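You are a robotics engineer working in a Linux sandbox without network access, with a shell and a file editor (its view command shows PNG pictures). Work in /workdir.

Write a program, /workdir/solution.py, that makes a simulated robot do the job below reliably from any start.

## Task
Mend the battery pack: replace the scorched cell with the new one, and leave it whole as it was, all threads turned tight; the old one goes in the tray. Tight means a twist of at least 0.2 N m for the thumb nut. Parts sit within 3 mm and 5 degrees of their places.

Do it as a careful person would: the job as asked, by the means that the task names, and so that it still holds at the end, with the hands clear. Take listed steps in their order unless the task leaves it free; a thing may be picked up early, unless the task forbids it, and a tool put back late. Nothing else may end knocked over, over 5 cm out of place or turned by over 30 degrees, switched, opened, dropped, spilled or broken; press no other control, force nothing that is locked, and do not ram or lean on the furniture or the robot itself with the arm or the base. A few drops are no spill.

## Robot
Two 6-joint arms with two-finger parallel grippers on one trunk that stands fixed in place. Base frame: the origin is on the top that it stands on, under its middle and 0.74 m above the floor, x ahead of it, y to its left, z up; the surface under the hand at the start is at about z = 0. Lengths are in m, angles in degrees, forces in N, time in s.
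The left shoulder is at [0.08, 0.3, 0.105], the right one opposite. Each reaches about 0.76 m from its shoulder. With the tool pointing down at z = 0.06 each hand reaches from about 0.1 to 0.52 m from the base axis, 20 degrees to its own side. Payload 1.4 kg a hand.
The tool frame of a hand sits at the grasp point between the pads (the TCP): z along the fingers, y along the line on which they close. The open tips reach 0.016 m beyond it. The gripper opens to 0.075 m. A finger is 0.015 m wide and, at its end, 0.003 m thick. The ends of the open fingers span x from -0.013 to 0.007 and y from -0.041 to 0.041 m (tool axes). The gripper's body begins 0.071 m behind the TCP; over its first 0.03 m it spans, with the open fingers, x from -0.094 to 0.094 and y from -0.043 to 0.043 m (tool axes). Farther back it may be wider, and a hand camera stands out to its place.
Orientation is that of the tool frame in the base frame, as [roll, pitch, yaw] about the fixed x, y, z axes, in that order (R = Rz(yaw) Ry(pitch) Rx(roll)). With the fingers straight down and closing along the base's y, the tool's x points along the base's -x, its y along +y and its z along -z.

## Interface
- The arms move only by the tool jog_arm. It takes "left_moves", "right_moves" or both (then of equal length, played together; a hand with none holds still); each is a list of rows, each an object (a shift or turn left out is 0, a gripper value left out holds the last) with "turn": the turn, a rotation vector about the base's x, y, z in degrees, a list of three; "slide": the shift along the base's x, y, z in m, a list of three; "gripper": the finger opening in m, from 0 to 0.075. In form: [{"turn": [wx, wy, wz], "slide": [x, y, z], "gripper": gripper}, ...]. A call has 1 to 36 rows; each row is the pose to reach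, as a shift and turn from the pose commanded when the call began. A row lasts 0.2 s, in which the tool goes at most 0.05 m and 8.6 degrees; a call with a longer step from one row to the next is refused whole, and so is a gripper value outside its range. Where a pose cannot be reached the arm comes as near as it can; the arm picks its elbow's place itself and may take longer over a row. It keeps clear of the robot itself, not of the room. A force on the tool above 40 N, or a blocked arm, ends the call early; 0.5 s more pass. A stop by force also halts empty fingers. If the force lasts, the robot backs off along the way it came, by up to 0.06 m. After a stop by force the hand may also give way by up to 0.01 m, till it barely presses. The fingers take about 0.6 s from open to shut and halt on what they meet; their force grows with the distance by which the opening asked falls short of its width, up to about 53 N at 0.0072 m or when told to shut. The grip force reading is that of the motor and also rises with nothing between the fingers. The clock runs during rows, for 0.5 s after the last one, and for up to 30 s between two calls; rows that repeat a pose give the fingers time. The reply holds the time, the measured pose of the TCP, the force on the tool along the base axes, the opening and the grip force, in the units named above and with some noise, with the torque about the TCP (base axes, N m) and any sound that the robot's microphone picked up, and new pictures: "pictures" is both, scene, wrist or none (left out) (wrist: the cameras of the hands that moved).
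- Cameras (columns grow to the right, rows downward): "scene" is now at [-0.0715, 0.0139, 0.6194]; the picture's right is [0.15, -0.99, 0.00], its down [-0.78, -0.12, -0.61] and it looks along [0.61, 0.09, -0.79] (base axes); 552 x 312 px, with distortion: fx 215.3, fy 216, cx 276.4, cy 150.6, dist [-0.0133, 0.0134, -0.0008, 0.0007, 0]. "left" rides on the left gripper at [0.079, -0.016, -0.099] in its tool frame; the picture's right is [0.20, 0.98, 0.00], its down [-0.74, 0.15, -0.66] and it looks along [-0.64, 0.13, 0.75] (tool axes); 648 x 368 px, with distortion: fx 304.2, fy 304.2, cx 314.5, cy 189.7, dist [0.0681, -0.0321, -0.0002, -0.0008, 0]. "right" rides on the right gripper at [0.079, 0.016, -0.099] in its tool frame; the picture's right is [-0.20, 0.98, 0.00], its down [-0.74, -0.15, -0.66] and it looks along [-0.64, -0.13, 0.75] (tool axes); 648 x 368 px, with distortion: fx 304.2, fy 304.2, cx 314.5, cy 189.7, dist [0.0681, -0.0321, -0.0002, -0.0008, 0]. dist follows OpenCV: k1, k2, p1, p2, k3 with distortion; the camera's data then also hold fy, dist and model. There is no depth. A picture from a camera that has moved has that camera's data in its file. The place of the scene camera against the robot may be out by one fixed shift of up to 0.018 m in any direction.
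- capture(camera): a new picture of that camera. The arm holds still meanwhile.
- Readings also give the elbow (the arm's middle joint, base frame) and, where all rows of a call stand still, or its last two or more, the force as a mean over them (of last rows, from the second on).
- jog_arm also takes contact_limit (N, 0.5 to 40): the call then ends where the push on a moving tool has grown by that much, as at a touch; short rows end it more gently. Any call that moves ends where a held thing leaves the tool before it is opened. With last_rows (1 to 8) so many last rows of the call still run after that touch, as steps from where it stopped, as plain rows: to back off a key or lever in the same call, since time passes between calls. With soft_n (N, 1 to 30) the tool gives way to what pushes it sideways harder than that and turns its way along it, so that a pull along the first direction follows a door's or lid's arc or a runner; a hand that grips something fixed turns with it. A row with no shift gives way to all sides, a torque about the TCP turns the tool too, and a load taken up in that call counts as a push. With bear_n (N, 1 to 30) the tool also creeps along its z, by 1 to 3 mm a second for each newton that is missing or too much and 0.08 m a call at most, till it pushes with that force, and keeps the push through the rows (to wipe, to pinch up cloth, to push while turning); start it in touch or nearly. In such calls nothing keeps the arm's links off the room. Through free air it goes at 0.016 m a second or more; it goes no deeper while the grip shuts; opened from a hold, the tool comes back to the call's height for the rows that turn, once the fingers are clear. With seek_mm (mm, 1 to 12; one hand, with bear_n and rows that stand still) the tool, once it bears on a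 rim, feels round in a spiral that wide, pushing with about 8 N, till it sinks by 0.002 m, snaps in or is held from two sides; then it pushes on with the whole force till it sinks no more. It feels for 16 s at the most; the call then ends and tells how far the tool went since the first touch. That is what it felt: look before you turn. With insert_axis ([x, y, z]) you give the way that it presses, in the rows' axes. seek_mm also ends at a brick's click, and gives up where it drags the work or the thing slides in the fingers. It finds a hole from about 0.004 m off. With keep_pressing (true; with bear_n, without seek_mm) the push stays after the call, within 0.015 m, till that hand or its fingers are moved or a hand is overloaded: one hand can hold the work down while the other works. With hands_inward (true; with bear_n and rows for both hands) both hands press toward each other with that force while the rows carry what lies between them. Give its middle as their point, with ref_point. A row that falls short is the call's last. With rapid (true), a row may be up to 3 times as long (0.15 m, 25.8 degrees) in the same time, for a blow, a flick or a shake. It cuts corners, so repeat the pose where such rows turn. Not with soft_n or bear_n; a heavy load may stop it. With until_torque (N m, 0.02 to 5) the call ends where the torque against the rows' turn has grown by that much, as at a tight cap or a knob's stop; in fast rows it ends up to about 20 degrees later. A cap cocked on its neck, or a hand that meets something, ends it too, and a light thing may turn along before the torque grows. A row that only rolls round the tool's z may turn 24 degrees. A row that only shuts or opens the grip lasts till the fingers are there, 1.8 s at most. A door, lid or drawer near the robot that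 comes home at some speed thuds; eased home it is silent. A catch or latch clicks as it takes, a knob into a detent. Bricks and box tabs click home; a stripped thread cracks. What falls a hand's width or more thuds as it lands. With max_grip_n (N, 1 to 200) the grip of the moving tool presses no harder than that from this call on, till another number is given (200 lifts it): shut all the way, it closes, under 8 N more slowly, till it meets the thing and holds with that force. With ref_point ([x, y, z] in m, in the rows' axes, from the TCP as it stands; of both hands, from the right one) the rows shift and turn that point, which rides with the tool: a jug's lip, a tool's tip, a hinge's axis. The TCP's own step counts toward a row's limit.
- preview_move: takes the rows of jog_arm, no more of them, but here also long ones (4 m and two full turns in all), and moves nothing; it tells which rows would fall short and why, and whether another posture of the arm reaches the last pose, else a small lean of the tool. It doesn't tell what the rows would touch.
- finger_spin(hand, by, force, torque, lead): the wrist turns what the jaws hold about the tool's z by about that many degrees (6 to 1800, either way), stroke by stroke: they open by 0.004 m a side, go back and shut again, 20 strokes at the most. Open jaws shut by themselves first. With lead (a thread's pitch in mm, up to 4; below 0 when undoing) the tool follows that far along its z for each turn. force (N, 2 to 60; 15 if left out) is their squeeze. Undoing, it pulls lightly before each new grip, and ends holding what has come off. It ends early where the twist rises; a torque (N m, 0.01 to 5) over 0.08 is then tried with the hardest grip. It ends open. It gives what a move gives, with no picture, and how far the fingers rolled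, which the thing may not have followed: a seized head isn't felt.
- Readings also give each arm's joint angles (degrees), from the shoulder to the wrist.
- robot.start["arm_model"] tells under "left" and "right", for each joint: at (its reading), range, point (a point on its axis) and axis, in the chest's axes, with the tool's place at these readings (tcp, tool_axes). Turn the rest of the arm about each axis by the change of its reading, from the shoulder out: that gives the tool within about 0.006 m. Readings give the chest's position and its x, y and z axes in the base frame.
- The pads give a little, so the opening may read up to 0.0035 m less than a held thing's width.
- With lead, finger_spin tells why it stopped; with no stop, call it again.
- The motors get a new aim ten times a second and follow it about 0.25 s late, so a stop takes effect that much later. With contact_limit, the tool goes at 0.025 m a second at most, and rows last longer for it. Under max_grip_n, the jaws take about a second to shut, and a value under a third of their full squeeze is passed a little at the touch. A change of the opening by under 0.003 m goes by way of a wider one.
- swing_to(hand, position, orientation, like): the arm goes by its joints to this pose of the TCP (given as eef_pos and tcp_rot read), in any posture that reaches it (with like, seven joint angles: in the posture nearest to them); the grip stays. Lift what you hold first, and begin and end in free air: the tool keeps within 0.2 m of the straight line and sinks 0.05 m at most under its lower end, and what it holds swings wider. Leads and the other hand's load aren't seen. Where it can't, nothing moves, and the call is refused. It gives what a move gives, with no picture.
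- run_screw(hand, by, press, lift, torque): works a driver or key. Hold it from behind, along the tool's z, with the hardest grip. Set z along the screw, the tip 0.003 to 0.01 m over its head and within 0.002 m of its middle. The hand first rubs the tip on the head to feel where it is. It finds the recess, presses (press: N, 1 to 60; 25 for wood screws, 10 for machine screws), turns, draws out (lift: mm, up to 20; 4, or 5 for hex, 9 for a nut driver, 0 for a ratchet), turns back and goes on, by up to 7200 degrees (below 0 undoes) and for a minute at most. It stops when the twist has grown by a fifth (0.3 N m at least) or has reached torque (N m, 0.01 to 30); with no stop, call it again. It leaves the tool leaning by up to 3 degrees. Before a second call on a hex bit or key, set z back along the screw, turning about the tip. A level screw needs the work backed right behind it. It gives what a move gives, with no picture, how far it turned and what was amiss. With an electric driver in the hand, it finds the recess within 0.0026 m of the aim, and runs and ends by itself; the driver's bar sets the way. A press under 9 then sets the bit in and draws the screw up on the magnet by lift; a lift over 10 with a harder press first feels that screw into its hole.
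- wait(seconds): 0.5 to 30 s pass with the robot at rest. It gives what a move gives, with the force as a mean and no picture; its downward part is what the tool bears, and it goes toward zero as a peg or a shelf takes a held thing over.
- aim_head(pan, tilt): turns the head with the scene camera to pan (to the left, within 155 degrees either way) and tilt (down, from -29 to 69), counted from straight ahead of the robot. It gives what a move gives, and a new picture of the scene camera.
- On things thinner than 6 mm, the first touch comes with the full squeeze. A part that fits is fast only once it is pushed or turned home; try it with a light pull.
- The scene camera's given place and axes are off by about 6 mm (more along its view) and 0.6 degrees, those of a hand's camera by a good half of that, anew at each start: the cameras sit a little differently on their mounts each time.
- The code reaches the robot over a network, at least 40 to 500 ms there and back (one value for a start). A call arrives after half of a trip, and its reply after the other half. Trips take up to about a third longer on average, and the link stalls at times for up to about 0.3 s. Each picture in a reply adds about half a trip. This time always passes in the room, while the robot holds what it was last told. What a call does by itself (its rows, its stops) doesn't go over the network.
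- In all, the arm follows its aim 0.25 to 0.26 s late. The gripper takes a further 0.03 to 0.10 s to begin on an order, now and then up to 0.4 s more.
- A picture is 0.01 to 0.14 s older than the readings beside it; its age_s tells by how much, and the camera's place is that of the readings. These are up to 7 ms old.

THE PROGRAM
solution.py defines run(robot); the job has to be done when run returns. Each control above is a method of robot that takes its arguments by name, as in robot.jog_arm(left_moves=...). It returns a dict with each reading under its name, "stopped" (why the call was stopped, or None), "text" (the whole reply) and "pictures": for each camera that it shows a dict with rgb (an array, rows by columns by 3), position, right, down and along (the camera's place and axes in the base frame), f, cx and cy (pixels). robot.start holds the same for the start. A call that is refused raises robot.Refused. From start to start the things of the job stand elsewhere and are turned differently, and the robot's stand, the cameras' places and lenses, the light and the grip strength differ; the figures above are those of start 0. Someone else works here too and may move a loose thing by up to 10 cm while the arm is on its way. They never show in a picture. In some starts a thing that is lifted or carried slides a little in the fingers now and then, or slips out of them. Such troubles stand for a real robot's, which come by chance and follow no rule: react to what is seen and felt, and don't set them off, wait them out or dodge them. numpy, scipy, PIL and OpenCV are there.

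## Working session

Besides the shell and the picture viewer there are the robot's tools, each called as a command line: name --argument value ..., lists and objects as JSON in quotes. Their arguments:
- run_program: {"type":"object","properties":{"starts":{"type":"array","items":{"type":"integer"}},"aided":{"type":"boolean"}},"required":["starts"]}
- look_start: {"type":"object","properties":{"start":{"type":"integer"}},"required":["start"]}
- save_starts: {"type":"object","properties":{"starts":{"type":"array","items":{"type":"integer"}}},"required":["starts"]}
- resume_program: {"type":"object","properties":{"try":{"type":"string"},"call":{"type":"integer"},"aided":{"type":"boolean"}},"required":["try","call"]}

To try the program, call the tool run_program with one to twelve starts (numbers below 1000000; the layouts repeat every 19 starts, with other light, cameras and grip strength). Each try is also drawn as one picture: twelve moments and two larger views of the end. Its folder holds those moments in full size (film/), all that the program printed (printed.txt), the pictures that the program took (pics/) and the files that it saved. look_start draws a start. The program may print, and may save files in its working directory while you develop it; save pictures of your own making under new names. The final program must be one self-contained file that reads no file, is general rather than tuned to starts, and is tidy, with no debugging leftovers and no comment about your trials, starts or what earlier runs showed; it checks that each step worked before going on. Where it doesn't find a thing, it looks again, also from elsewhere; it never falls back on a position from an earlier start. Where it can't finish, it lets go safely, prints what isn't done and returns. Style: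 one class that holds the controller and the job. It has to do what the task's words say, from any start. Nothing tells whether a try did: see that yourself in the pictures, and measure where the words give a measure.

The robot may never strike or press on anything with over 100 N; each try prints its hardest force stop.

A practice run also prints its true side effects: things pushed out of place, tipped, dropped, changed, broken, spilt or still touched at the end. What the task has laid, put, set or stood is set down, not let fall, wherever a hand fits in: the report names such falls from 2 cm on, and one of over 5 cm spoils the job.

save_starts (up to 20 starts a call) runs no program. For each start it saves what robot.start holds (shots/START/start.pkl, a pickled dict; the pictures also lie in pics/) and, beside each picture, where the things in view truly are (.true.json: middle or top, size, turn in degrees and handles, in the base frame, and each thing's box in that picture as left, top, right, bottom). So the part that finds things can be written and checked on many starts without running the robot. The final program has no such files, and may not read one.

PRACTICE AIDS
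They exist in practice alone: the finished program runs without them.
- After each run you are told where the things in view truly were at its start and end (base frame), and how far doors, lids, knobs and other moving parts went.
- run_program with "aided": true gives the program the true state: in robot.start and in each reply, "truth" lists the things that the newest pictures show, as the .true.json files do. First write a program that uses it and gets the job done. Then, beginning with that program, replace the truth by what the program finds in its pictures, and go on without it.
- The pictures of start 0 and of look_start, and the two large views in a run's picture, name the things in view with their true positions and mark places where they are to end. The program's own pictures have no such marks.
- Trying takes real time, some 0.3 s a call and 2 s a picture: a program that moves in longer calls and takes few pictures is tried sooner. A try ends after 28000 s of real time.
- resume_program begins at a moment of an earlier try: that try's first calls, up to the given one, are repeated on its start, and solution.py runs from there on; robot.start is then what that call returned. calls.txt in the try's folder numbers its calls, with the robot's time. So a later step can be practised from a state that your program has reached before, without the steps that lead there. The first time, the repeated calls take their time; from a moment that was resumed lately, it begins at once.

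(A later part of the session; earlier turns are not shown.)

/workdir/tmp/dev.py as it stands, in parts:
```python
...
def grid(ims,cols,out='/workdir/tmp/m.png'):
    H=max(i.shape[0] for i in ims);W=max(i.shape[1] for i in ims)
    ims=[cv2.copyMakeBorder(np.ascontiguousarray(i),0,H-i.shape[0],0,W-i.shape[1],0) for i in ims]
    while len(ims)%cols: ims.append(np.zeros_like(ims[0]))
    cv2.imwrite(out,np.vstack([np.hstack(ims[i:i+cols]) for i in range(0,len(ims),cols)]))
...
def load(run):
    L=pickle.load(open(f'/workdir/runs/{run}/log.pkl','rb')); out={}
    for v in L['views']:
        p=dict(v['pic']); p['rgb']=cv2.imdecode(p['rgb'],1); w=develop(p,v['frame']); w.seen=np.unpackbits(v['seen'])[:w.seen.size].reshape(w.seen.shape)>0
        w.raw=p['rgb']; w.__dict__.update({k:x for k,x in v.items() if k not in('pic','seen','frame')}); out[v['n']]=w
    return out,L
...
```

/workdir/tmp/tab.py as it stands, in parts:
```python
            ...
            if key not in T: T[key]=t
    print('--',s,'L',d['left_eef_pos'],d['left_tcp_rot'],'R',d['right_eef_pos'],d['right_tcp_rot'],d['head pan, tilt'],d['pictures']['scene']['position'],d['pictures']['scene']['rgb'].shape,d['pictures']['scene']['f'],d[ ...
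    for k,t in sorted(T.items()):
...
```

```bash
cd /workdir; for d in runs/020_*; do echo == $d; grep '>>' $d/log.txt | cut -c1-150; done | head -120; cat runs/020_start3/printed.txt | head -40; ls runs/020_start3
```

```text
== runs/020_start10
>> base F25 s0.75 roll -45 Tz 0.0 -0.03 T [-0.18, 0.03] F [0.8, 0.9, 20.2] rel 138 slid 0 z 96.1
>> base F25 s0.75 roll -30 Tz -0.09 -0.07 T [-0.27, 0.03] F [-1.6, -1.6, 21.0] rel 121 slid 0 z 95.8
>> base F25 s0.75 roll -15 Tz -0.06 0.01 T [-0.29, 0.08] F [-0.3, -0.7, 21.1] rel 103 slid 0 z 95.8
>> base F25 s0.75 roll 0 Tz 0.02 0.05 T [-0.32, 0.19] F [0.6, 0.7, 23.5] rel 85 slid 0 z 95.7
>> base F25 s0.75 roll 15 Tz 0.09 0.05 T [-0.11, -0.03] F [-1.9, -0.6, 21.9] rel 68 slid 0 z 95.5
>> base F25 s0.75 roll 30 Tz 0.06 0.08 T [-0.08, 0.2] F [0.1, -2.4, 22.8] rel 50 slid 0 z 95.4
>> base F25 s0.75 roll 45 Tz 0.06 0.07 T [-0.23, 0.12] F [0.1, -0.8, 19.6] rel 32 slid 0 z 95.1
>> base F25 s0.75 roll 60 Tz 0.01 0.06 T [-0.05, -0.06] F [-1.4, 0.0, 20.8] rel 16 slid 0 z 95.2
>> base F25 s0.75 roll 75 Tz 0.18 0.18 T [0.1, -0.06] F [-0.1, 0.1, 17.6] rel 0 slid 0 z 94.9
>> load F25 s0.75 roll -45 Tz 0.04 0.07 T [-0.17, -0.07] F [-0.4, -0.4, 19.4] rel -17 slid 0 z 95.4
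>> load F25 s0.75 roll -30 Tz 0.18 0.12 T [-0.21, 0.27] F [0.9, -1.4, 19.0] rel -32 slid -1 z 95.3
>> load F25 s0.75 roll -15 Tz 0.14 0.16 T [-0.22, 0.24] F [1.0, -0.9, 22.7] rel -50 slid -1 z 95.0
>> load F25 s0.75 roll 0 Tz 0.2 0.14 T [-0.12, 0.23] F [0.8, -1.0, 16.4] rel -67 slid -2 z 95.1
>> load F25 s0.75 roll 15 Tz 0.19 0.18 T [-0.09, 0.04] F [-3.1, -2.2, 17.5] rel -76 slid -10 z 94.9
== runs/020_start15
>> base F32 s0.50 roll -45 Tz 0.03 0.01 T [-0.21, -0.46] F [2.5, -2.9, 25.2] rel 139 slid 0 z 92.5
>> base F32 s0.50 roll -30 Tz 0.03 -0.01 T [-0.31, -0.48] F [0.4, -3.8, 25.1] rel 122 slid 0 z 93.0
>> base F32 s0.50 roll -15 Tz 0.04 0.06 T [-0.47, -0.53] F [0.7, -2.0, 26.0] rel 105 slid -1 z 92.9
>> base F32 s0.50 roll 0 Tz 0.05 0.06 T [-0.35, -0.21] F [1.4, -3.8, 26.0] rel 87 slid -1 z 93.8
>> base F32 s0.50 roll 15 Tz 0.09 0.08 T [-0.49, -0.34] F [0.8, -1.0, 22.9] rel 69 slid -1 z 93.6
>> base F32 s0.50 roll 30 Tz 0.16 0.16 T [-0.23, -0.12] F [4.1, -1.8, 24.2] rel 51 slid -1 z 93.3
>> base F32 s0.50 roll 45 Tz 0.06 0.14 T [-0.11, -0.1] F [2.0, -2.0, 23.2] rel 34 slid -1 z 92.8
>> base F32 s0.50 roll 60 Tz 0.12 0.13 T [0.06, -0.17] F [2.9, -4.0, 23.7] rel 16 slid -1 z 91.5
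>> base F32 s0.50 roll 75 Tz 0.12 0.12 T [0.01, -0.21] F [1.2, -1.7, 20.7] rel 2 slid -2 z 90.6
>> load F32 s0.50 roll -45 Tz 0.08 0.09 T [-0.32, -0.61] F [0.0, -5.8, 27.5] rel -15 slid 0 z 92.7
>> load F32 s0.50 roll -30 Tz 0.12 0.12 T [-0.47, -0.55] F [0.2, -1.8, 25.6] rel -32 slid 0 z 92.7
>> load F32 s0.50 roll -15 Tz 0.17 0.1 T [-0.26, -0.24] F [2.4, -3.3, 24.4] rel -49 slid 0 z 93.7
>> load F32 s0.50 roll 0 Tz 0.29 0.2 T [-0.39, -0.26] F [1.3, -2.7, 24.0] rel -66 slid 0 z 93.3
>> load F32 s0.50 roll 15 Tz 0.2 0.2 T [-0.5, -0.32] F [1.2, -3.5, 26.1] rel -83 slid -1 z 93.0
>> load F32 s0.50 roll 30 Tz 0.3 0.3 T [-0.31, -0.14] F [1.5, -3.1, 26.2] rel -93 slid -9 z 93.0
== runs/020_start16
>> base F32 s1.00 roll -45 Tz 0.05 0.04 T [-0.13, 0.05] F [0.0, -0.5, 27.1] rel 134 slid 0 z 92.4
>> base F32 s1.00 roll -30 Tz 0.02 0.04 T [-0.18, -0.02] F [-1.9, 1.3, 25.6] rel 117 slid 0 z 93.5
>> base F32 s1.00 roll -15 Tz 0.04 0.07 T [-0.21, 0.03] F [-1.9, -1.5, 27.5] rel 100 slid 0 z 93.9
>> base F32 s1.00 roll 0 Tz 0.02 0.05 T [-0.23, 0.1] F [0.1, 1.2, 24.4] rel 83 slid 0 z 93.8
>> base F32 s1.00 roll 15 Tz 0.02 0.06 T [-0.11, 0.13] F [-0.8, 0.7, 27.6] rel 66 slid 0 z 93.2
>> base F32 s1.00 roll 30 Tz 0.1 0.09 T [-0.12, 0.14] F [-1.4, 0.6, 27.3] rel 49 slid 0 z 93.1
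>> base F32 s1.00 roll 45 Tz 0.08 0.09 T [0.07, 0.05] F [-1.6, -0.8, 24.6] rel 32 slid 0 z 92.9
>> base F32 s1.00 roll 60 Tz 0.18 0.08 T [0.07, 0.04] F [-0.2, 0.7, 22.7] rel 16 slid 0 z 91.9
>> base F32 s1.00 roll 75 Tz 0.1 0.15 T [0.15, -0.05] F [-2.5, 0.0, 25.1] rel 0 slid 0 z 90.4
>> load F32 s1.00 roll -45 Tz 0.12 0.1 T [-0.11, -0.08] F [-0.4, -1.5, 28.2] rel -15 slid 0 z 92.4
>> load F32 s1.00 roll -30 Tz 0.07 0.1 T [-0.32, -0.15] F [-0.6, 1.2, 26.4] rel -30 slid -1 z 92.3
>> load F32 s1.00 roll -15 Tz 0.14 0.17 T [-0.27, -0.05] F [-0.8, -1.9, 27.5] rel -46 slid -1 z 92.8
>> load F32 s1.00 roll 0 Tz 0.23 0.15 T [-0.13, 0.03] F [-0.7, -1.3, 28.2] rel -63 slid -1 z 92.6
>> load F32 s1.00 roll 15 Tz 0.21 0.2 T [-0.04, 0.06] F [-2.5, -1.8, 27.2] rel -77 slid -1 z 91.9
>> load F32 s1.00 roll 30 Tz 0.26 0.26 T [-0.04, 0.23] F [-1.6, -1.5, 27.6] rel -93 slid -1 z 91.4
>> load F32 s1.00 roll 45 Tz 0.24 0.3 T [0.11, 0.11] F [-1.2, 0.2, 26.5] rel -107 slid -4 z 90.8
>> load F32 s1.00 roll 60 Tz 0.37 0.28 T [0.24, -0.07] F [-1.4, 0.1, 21.9] rel -110 slid -17 z 89.6
== runs/020_start3
>> base F0 s1.00 roll -45 Tz 0.04 0.06 T [0.05, 0.11] F [2.4, 1.3, 0.2] rel 131 slid 0 z 98.6
>> base F0 s1.00 roll -30 Tz 0.07 0.03 T [0.01, 0.08] F [1.1, -0.4, -0.4] rel 114 slid 0 z 98.5
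>> base F0 s1.00 roll -15 Tz 0.11 0.05 T [0.01, 0.04] F [3.8, 1.1, 0.6] rel 96 slid 0 z 98.0
>> base F0 s1.00 roll 0 Tz 0.09 0.07 T [0.08, 0.11] F [-1.1, -0.1, -1.8] rel 80 slid -2 z 98.0
>> base F0 s1.00 roll 15 Tz 0.01 0.05 T [0.02, 0.14] F [-4.0, -1.8, -2.7] rel 62 slid -2 z 97.9
>> base F0 s1.00 roll 30 Tz 0.03 -0.01 T [0.02, 0.01] F [-0.7, 0.2, -1.4] rel 45 slid -2 z 97.7
>> base F0 s1.00 roll 45 Tz 0.12 0.09 T [0.07, 0.03] F [-0.8, 0.6, -1.1] rel 29 slid -3 z 97.7
>> base F0 s1.00 roll 60 Tz 0.06 0.07 T [0.01, 0.04] F [0.6, 0.5, 0.1] rel 15 slid -6 z 97.3
>> base F0 s1.00 roll 75 Tz 0.11 0.11 T [0.01, 0.02] F [-3.3, -1.7, 0.1] rel 2 slid -9 z 97.5
>> load F0 s1.00 roll -45 Tz 0.07 0.07 T [-0.11, -0.03] F [-0.1, 2.5, 1.2] rel -3 slid -12 z 99.2
>> base F25 s0.75 roll -45 Tz 0.06 0.05 T [0.21, 0.35] F [3.7, 2.6, 25.3] rel 137 slid 0 z 96.3
>> base F25 s0.75 roll -30 Tz 0.0 0.04 T [0.25, 0.34] F [3.2, 1.1, 24.2] rel 120 slid 0 z 95.5
>> base F25 s0.75 roll -15 Tz 0.01 0.03 T [0.33, 0.2] F [2.5, 1.0, 21.8] rel 105 slid -1 z 93.6
>> base F25 s0.75 roll 0 Tz 0.03 -0.01 T [0.3, -0.33] F [-1.8, 0.1, 18.0] rel 96 slid -2 z 91.1
>> base F25 s0.75 roll 15 Tz -0.03 0.02 T [-0.11, -0.13] F [-1.8, 1.5, 0.0] rel 94 slid -2 z 92.1
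>> load F25 s0.75 roll -45 Tz 0.04 0.03 T [0.31, 0.27] F [4.3, 1.7, 24.1] rel 64 slid 0 z 94.4
>> load F25 s0.75 roll -30 Tz 0.02 0.02 T [0.18, 0.27] F [3.5, 1.9, 21.7] rel 47 slid -1 z 93.1
>> load F25 s0.75 roll -15 Tz 0.06 -0.02 T [0.25, 0.22] F [3.4, 1.3, 19.0] rel 29 slid -1 z 91.1
>> load F25 s0.75 roll 0 Tz 0.11 0.11 T [0.44, 0.15] F [3.1, 1.8, 18.4] rel 14 slid -2 z 90.8
>> load F25 s0.75 roll 15 Tz 0.09 0.06 T [0.43, -0.55] F [-0.5, -0.3, 24.6] rel -3 slid -2 z 91.1
>> load F25 s0.75 roll 30 Tz 0.25 0.16 T [0.27, -0.7] F [-1.6, 1.7, 21.0] rel -18 slid -3 z 91.1
>> load F25 s0.75 roll 45 Tz 0.24 0.23 T [0.34, 0.04] F [0.3, 0.8, 19.2] rel -27 slid -11 z 90.8

calls.txt
film.png
log.pkl
log.txt
printed.txt
solution.py
```

View /workdir/start0/pics/000_scene.png

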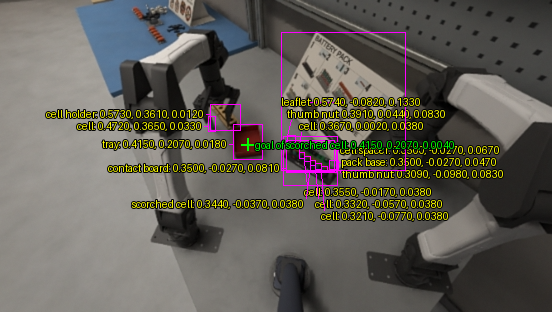

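```bash
cd /workdir; cat tmp/lay.py tmp/fake.py tmp/allfake.sh tmp/dev.py tmp/ed1.py | head -220; python3 tmp/lay.py 2>&1 | tail -25
```

```text
exec(open('/workdir/tmp/dev.py').read())
from map import things
S=420
def px(p): return (int(250-p[1]*S),int(370-p[0]*S))
def poly(im,shape,F,col):
    b=bounds(shape)[0]; P=apply(F,np.array([[b[0]+i*b[2],b[1]+j*b[3],0] for i,j in((1,1),(1,-1),(-1,-1),(-1,1))]))
    cv2.polylines(im,[np.array([px(p) for p in P])],True,col,1)
def true_things(n):
    out={}
    for t in things(n):
        if 'centre' not in t: continue
        fr=lambda z=0: flat(*t['centre'][:2],t['yaw']*DEG,z)
        if t['name']=='pack base': out['pack']=(BASE,fr())
        if t['name']=='tray': out['tray']=(TRAY,fr())
        if t['name']=='cell holder': out['holder']=(HOLDER,fr())
        if t['name']=='leaflet': out['leaflet']=(LEAFLET,fr()@shifted(y=-0.0965)@LEANING)
        if t['name']=='cell' and t['centre'][2]<0.035: out['new cell']=(CELL,fr(0.0325))
    return out
if __name__=='__main__':
    ims=[]
    for n in range(19):
        im=np.full((400,500,3),235,np.uint8); T=true_things(n); s=pickle.load(open(f'shots/{n}/start.pkl','rb'))
        for y in (0.3,-0.3):
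            for r in (0.05,0.2,0.39): cv2.circle(im,px((0.06,y)),int(r*S),(190,190,190),1)
        for k,(sh,F) in T.items(): poly(im,sh,F,{'pack':(0,0,0),'tray':(0,0,220),'holder':(60,160,200),'leaflet':(120,120,120),'new cell':(200,160,0)}[k])
        cv2.circle(im,px(apply(T['pack'][1],[-0.09,0,0])),4,(0,0,255),-1)
        for h in('left','right'): cv2.circle(im,px(s[h+'_eef_pos']),5,(0,160,0),1)
        cv2.putText(im,str(n),(5,20),0,0.7,(0,0,0),2); cv2.rectangle(im,(0,0),(499,399),(0,0,0),1); ims.append(im)
        f=np.array([0.06,0.3 if n in(0,1,5,8,12,18) else -0.3]); r=lambda p: np.linalg.norm(p[:2]-f)
        P=T['pack'][1]; print(n,'nuts r %.2f %.2f'%tuple(r(apply(P,[x,0,0])) for x in(-.082,.082)),' '.join('%s %.2f'%(k,r(T[k][1][:3,3])) for k in('tray','new cell') if k in T))
    grid(ims,4)
# kinematic stand-in: perfect arm, perfect sight; reports the least room on the way
import pickle,sys,json,glob,copy,numpy as np,time
sys.path.insert(0,'/workdir/tmp')
G={}; exec(open('/workdir/solution.py').read(),G); globals().update({k:v for k,v in G.items() if k[:2]!='__'})
from map import things
exec('def true_things'+open('/workdir/tmp/lay.py').read().split('def true_things')[1].split('if __name__')[0])
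class R:
    class Refused(Exception): pass
    def __init__(s,n):
        s.start=pickle.load(open(f'/workdir/shots/{n}/start.pkl','rb')); s.r=dict(s.start); s.width=0.024
    def jog_arm(s,**k):
        for h in('left','right'):
            if h+'_moves' in k:
                m=k[h+'_moves']; assert len(m)<=36
                s.r[h+'_eef_pos']=(np.array(s.r[h+'_eef_pos'])+m[-1]['slide']).tolist()
                s.r[h+'_tcp_rot']=(Rotation.from_rotvec(m[-1]['turn'],degrees=True)*Rotation.from_euler('xyz',s.r[h+'_tcp_rot'],degrees=True)).as_euler('xyz',degrees=True).tolist()
                for r in m:
                    if 'gripper' in r: s.r[h+'_finger_gap']=r['gripper'] or s.width
                s.r['time_s']+=0.2*len(m)+0.7
        s.r['stopped']='torque' if k.get('until_torque',0)>0.1 else None; s.r['text']=''; return dict(s.r)
    def capture(s,**k): s.r['stopped']=None; s.r['text']=''; return dict(s.r)
    def wait(s,**k): return s.capture()
n=int(sys.argv[1]); T=true_things(n); D=Dev; D.fake=1
ok=lambda f: Record(support=1.0,count=999,frame=f)
D.fit_pack=lambda s,v,*a,**k: ok(s.pack); D.save=lambda s:None; D.register=lambda s,*a:None; D.inspect=lambda s,v:None
D.look=lambda s,**k:None; D.sight=lambda s,*a,**k:True; D.scorched_slot=lambda s,v:3
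def survey(s): s.surveyed={k:Record(shape=sh,frame=F,score=1) for k,(sh,F) in T.items()}
D.survey=survey; D.refine=lambda s,n:None; D.came_off=lambda s,p:True
def hold(s,name,shape,frame):
    s.robot.width=2*bounds(shape)[0,3]-0.001; PackMender.hold(s,name,shape,frame); s.robot.width=0.0245
D.hold=hold
orig=D.call
def call(s,control,**k):
    if control=='jog_arm' and s.side:
        t0=s.read_tool(s.side); rows=[np.zeros(6)]+[np.r_[r['slide'],np.radians(r['turn'])] for r in k[s.side+'_moves']]
        K=[nudged(t0,r) for r in rows]
        tools=np.array([nudged(a,difference(b,a)*u) for a,b in zip(K,K[1:]) for u in(.33,.67,1)])
        obs={n:(t.shape,t.frame) for n,t in s.things.items()}; obs['pack']=(s.pack_shape(),s.pack); o=s.obstacles(); obs.update({k:o[k] for k in('stand','idle hand','wall')})
        fr=links(s.foot,backward(s.foot,tools)); P=np.array([f[:,:3,3] for f in fr[2:5]]); arm=np.concatenate([P[0]+(P[1]-P[0])*u for u in np.linspace(0,1,8)]+[P[2]])
        out=[]
        for n,(sh,F) in obs.items():
            for what,cloud,lim in (('hand',scatter(tools,HULL),0.004 if n in('pack','lid','new cell','old cell','nut 0','nut 1') else 0.012),('held',scatter(tools@s.held.frame,outline(s.held.shape,Z,0.01)[0]) if s.held else None,0.004),('arm',arm,0.05)):
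                if cloud is None or (what=='arm' and n=='stand'): continue
                d=distance(sh,apply(inverse(F),cloud)).min()
                if d<lim and (len(rows)>3) and (n not in ('pack','lid','new cell','old cell','nut 0','nut 1') and not (n=='tray' and what=='held' and 'old' in s.held.name) or sys._getframe(2).f_code.co_name=='travel'): out.append('%s-%s %.0f'%(what,n,d*1000))
        if out: print('CLOSE #%d'%(s.n+1),sys._getframe(2).f_code.co_name,out)
    return orig(s,control,**k)
D.call=call
run(R(n))
cd /workdir; mkdir -p tmp/fk
seq 0 18 | xargs -P2 -I{} sh -c 'OMP_NUM_THREADS=1 python3 tmp/fake.py {} > tmp/fk/{}.txt 2>&1'
for n in $(seq 0 18); do tail -n1 tmp/fk/$n.txt | grep -v "is mended" | sed "s/^/$n /"; awk -v n=$n '/MARK/{m=$5" "$6} /CLOSE|Trying|Error/{if ($0 !~ /bear_on/) print n,m,$0}' tmp/fk/$n.txt | cut -c1-140 | head -${1:-6}; done
import pickle,sys,time
for f in ('geom','kin','model','shapes','vision'): exec(open(f'/workdir/src/{f}.py').read())
def camframe(p): return pose(p['position'],Rotation.from_matrix(np.c_[p['right'],p['down'],p['along']]).as_matrix())
def toolframe(r,h): return pose(r[h+'_eef_pos'],Rotation.from_euler('xyz',r[h+'_tcp_rot'],degrees=True).as_matrix())
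def draw(view,res,sc=2,crop=None):
    im=(np.clip(view.rgb*0.6,0,1)**0.8*255).astype(np.uint8)[:,:,::-1].copy(); im[~view.seen]=(im[~view.seen]*0.7+[50,0,0]).astype(np.uint8)
    im=cv2.resize(im,None,fx=sc,fy=sc,interpolation=cv2.INTER_CUBIC)
    for r in res:
        if not hasattr(r,'edges'): continue
        px=project(view,apply(r.frame,r.edges.points))
        for p,s,m in zip(px,r.sure,r.miss):
            c=(0,255,255) if s>0.15 and abs(m)<1 else (255,0,255)
            cv2.circle(im,(int(((p[0]+.5)*sc-.5)*8),int(((p[1]+.5)*sc-.5)*8)),6,c,-1,cv2.LINE_AA,3)
    return im[::-1,::-1]
def grid(ims,cols,out='/workdir/tmp/m.png'):
    H=max(i.shape[0] for i in ims);W=max(i.shape[1] for i in ims)
    ims=[cv2.copyMakeBorder(np.ascontiguousarray(i),0,H-i.shape[0],0,W-i.shape[1],0) for i in ims]
    while len(ims)%cols: ims.append(np.zeros_like(ims[0]))
    cv2.imwrite(out,np.vstack([np.hstack(ims[i:i+cols]) for i in range(0,len(ims),cols)]))
np.set_printoptions(precision=2,suppress=True,linewidth=170)
def show(d): return np.r_[d[:3]*1000,np.degrees(d[3:])].round(2)
def bundle(views,frames,build,par,free,iters=4,reaches=(4,3,2,2),others=None):
    """build(par)->shape (or list per view); refine par[free] and the frames"""
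    par=dict(par); frames=list(frames)
    for it in range(iters):
        n=len(free); H=np.eye(n)/2.0**2; g=np.zeros(n); fits=[]
        for k,v in enumerate(views):
            sh=np.array(build(par,k)); f=fit(v,sh,frames[k],spread(10,10,10,5,5,5),reaches=(reaches[it],)*2,others=others[k] if others else ()); frames[k]=f.frame; fits.append(f)
            if f.count<30: continue
            e=f.edges; S=sh[e.solids]
            c=np.c_[S[:,:2],S[:,4]]; h=np.c_[S[:,2:4],S[:,5]-S[:,4]]; u=(e.points-c)/h
            now=project(v,apply(f.frame,e.points)); miss=((f.goal-now)*f.across).sum(1)
            Jp=[]
            for name in free:
                q=dict(par); q[name]+=0.01; S=np.array(build(q,k))[e.solids]
                pts=np.c_[S[:,:2],S[:,4]]+u*np.c_[S[:,2:4],S[:,5]-S[:,4]]
                Jp.append(((project(v,apply(f.frame,pts))-now)*f.across).sum(1)/0.01)
            Jp=np.array(Jp).T
            Jf=np.stack([((project(v,apply(nudged(f.frame,1e-5*d),e.points))-now)*f.across).sum(1)/1e-5 for d in np.eye(6)],1)
            w=f.sure*(1-(miss/(reaches[it]+0.3)).clip(-1,1)**2)**2
            A=Jf.T@(w[:,None]*Jf)+np.eye(6)*1e2; B=Jf.T@(w[:,None]*Jp)
            H+=Jp.T@(w[:,None]*Jp)-B.T@np.linalg.solve(A,B); g+=Jp.T@(w*miss)-B.T@np.linalg.solve(A,Jf.T@(w*miss))
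        d=np.linalg.solve(H,g)
        for name,x in zip(free,d): par[name]+=x
        print('it',it,'support',np.round([f.support for f in fits],2))
    sd=np.sqrt(np.diag(np.linalg.inv(H)))
    print(', '.join(f'{n}={par[n]:.2f}({s:.2f})' for n,s in zip(free,sd)))
    return par,fits
def load(run):
    L=pickle.load(open(f'/workdir/runs/{run}/log.pkl','rb')); out={}
    for v in L['views']:
        p=dict(v['pic']); p['rgb']=cv2.imdecode(p['rgb'],1); w=develop(p,v['frame']); w.seen=np.unpackbits(v['seen'])[:w.seen.size].reshape(w.seen.shape)>0
        w.raw=p['rgb']; w.__dict__.update({k:x for k,x in v.items() if k not in('pic','seen','frame')}); out[v['n']]=w
    return out,L
def plain(v,sc=1): 
    im=draw(v,[],sc).copy(); cv2.putText(im,str(v.n),(5,20),0,0.7,(255,255,0),2); return im
def crop(v,point,half=40,sc=6,res=()):
    c=np.rint(project(v,np.array([point]))[0]).astype(int); im=draw(v,res,sc)[::-1,::-1]
    im=cv2.copyMakeBorder(np.ascontiguousarray(im),*[half*sc]*4,0); c=c.clip(0,[647,367])
    o=np.ascontiguousarray(im[c[1]*sc:(c[1]+2*half)*sc,c[0]*sc:(c[0]+2*half)*sc][::-1,::-1])
    d=apply(inverse(v.frame),point)[2]; cv2.line(o,(10,30),(10+int(0.01/d*v.lens[0,0]*sc),30),(255,255,0),2); cv2.putText(o,str(v.n),(5,20),0,0.6,(255,255,0),1); return o
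import re
def sub(f,old,new):
    p=f'/workdir/src/{f}.py'; s=open(p).read(); assert s.count(old)==1,(f,old,s.count(old)); open(p,'w').write(s.replace(old,new))
def method(f,name,new):
    p=f'/workdir/src/{f}.py'; s=open(p).read()
    m=re.search(r'^    def %s\(.*?(?=^    def |^    # ---|\Z)'%name,s,re.S|re.M); assert m,name
    open(p,'w').write(s[:m.start()]+(new.strip('\n')+'\n\n' if new else '')+s[m.end():])
0 nuts r 0.42 0.47 tray 0.37 new cell 0.42
1 nuts r 0.30 0.32 tray 0.49 new cell 0.35
2 nuts r 0.43 0.28 tray 0.40 new cell 0.20
3 nuts r 0.25 0.34 tray 0.40 new cell 0.31
4 nuts r 0.30 0.44 tray 0.40 new cell 0.21
5 nuts r 0.35 0.38 tray 0.47 new cell 0.45
6 nuts r 0.36 0.44 tray 0.40 new cell 0.17
7 nuts r 0.39 0.39 tray 0.45 new cell 0.17
8 nuts r 0.37 0.32 tray 0.40 new cell 0.52
9 nuts r 0.24 0.40 tray 0.38 new cell 0.16
10 nuts r 0.23 0.31 tray 0.44 new cell 0.39
11 nuts r 0.32 0.47 tray 0.39 new cell 0.31
12 nuts r 0.33 0.47 tray 0.51 new cell 0.39
13 nuts r 0.37 0.44 tray 0.45 new cell 0.30
14 nuts r 0.33 0.46 tray 0.41 new cell 0.22
15 nuts r 0.23 0.30 tray 0.37 new cell 0.35
16 nuts r 0.28 0.23 tray 0.45 new cell 0.39
17 nuts r 0.43 0.27 tray 0.58 new cell 0.25
18 nuts r 0.41 0.50 tray 0.51 new cell 0.39
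```

View /workdir/runs/020_start16/film.png

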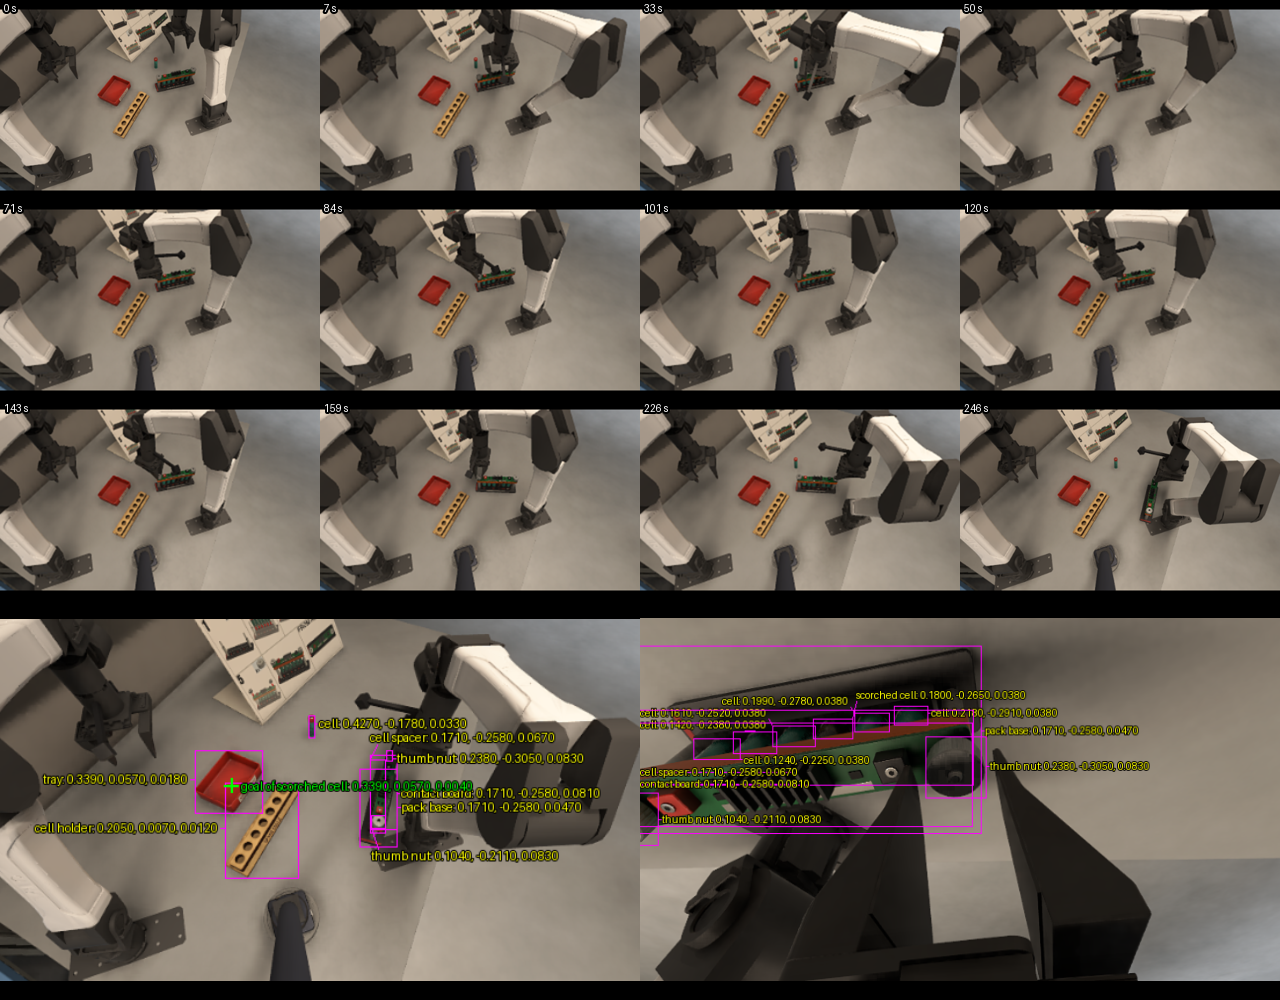

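View /workdir/tmp/m.png

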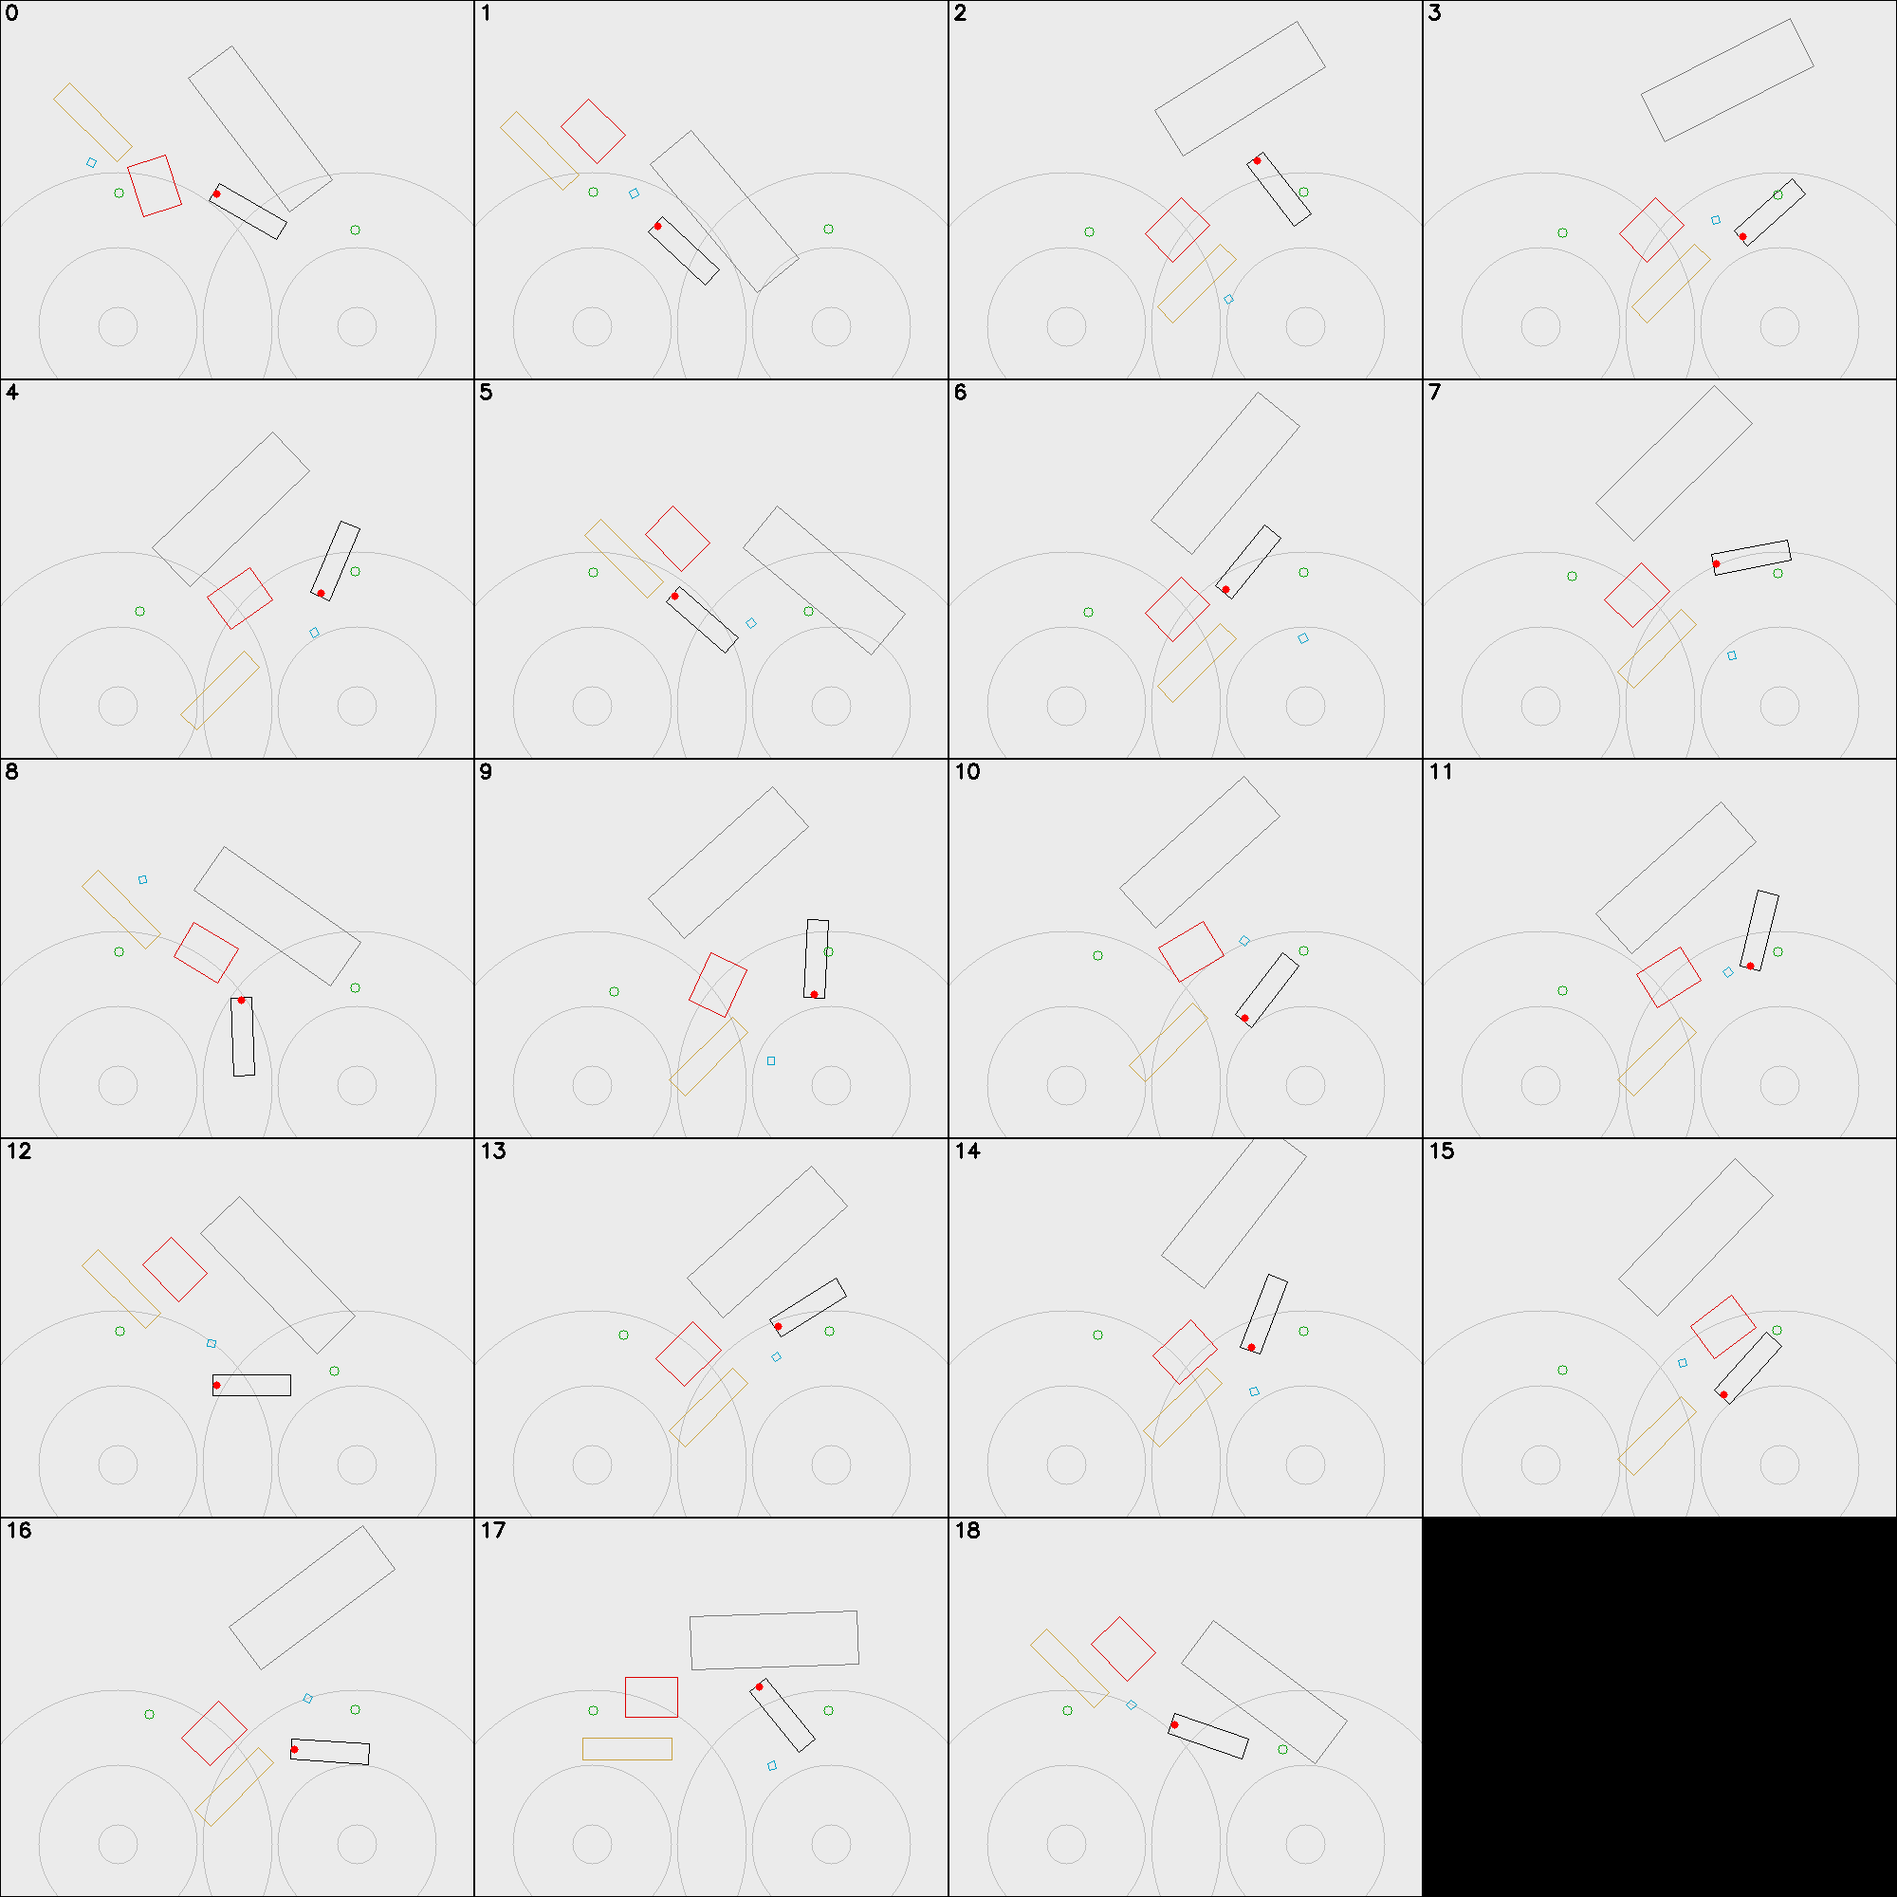

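```bash
cd /workdir; cat > tmp/t31.py <<'E'
exec(open('/workdir/tmp/dev.py').read())
ims=[]
for n in (0,1,5,8,12,18):
    s=pickle.load(open(f'shots/{n}/start.pkl','rb')); im=s['pictures']['scene']['rgb'][:,:,::-1]
    im=cv2.resize((255*(im/255.)**0.7).astype(np.uint8),None,fx=1.4,fy=1.4); cv2.putText(im,str(n),(5,25),0,0.8,(0,255,255),2); ims.append(im)
grid(ims,2)
E
python3 tmp/t31.py
```

```text
(no output)
```

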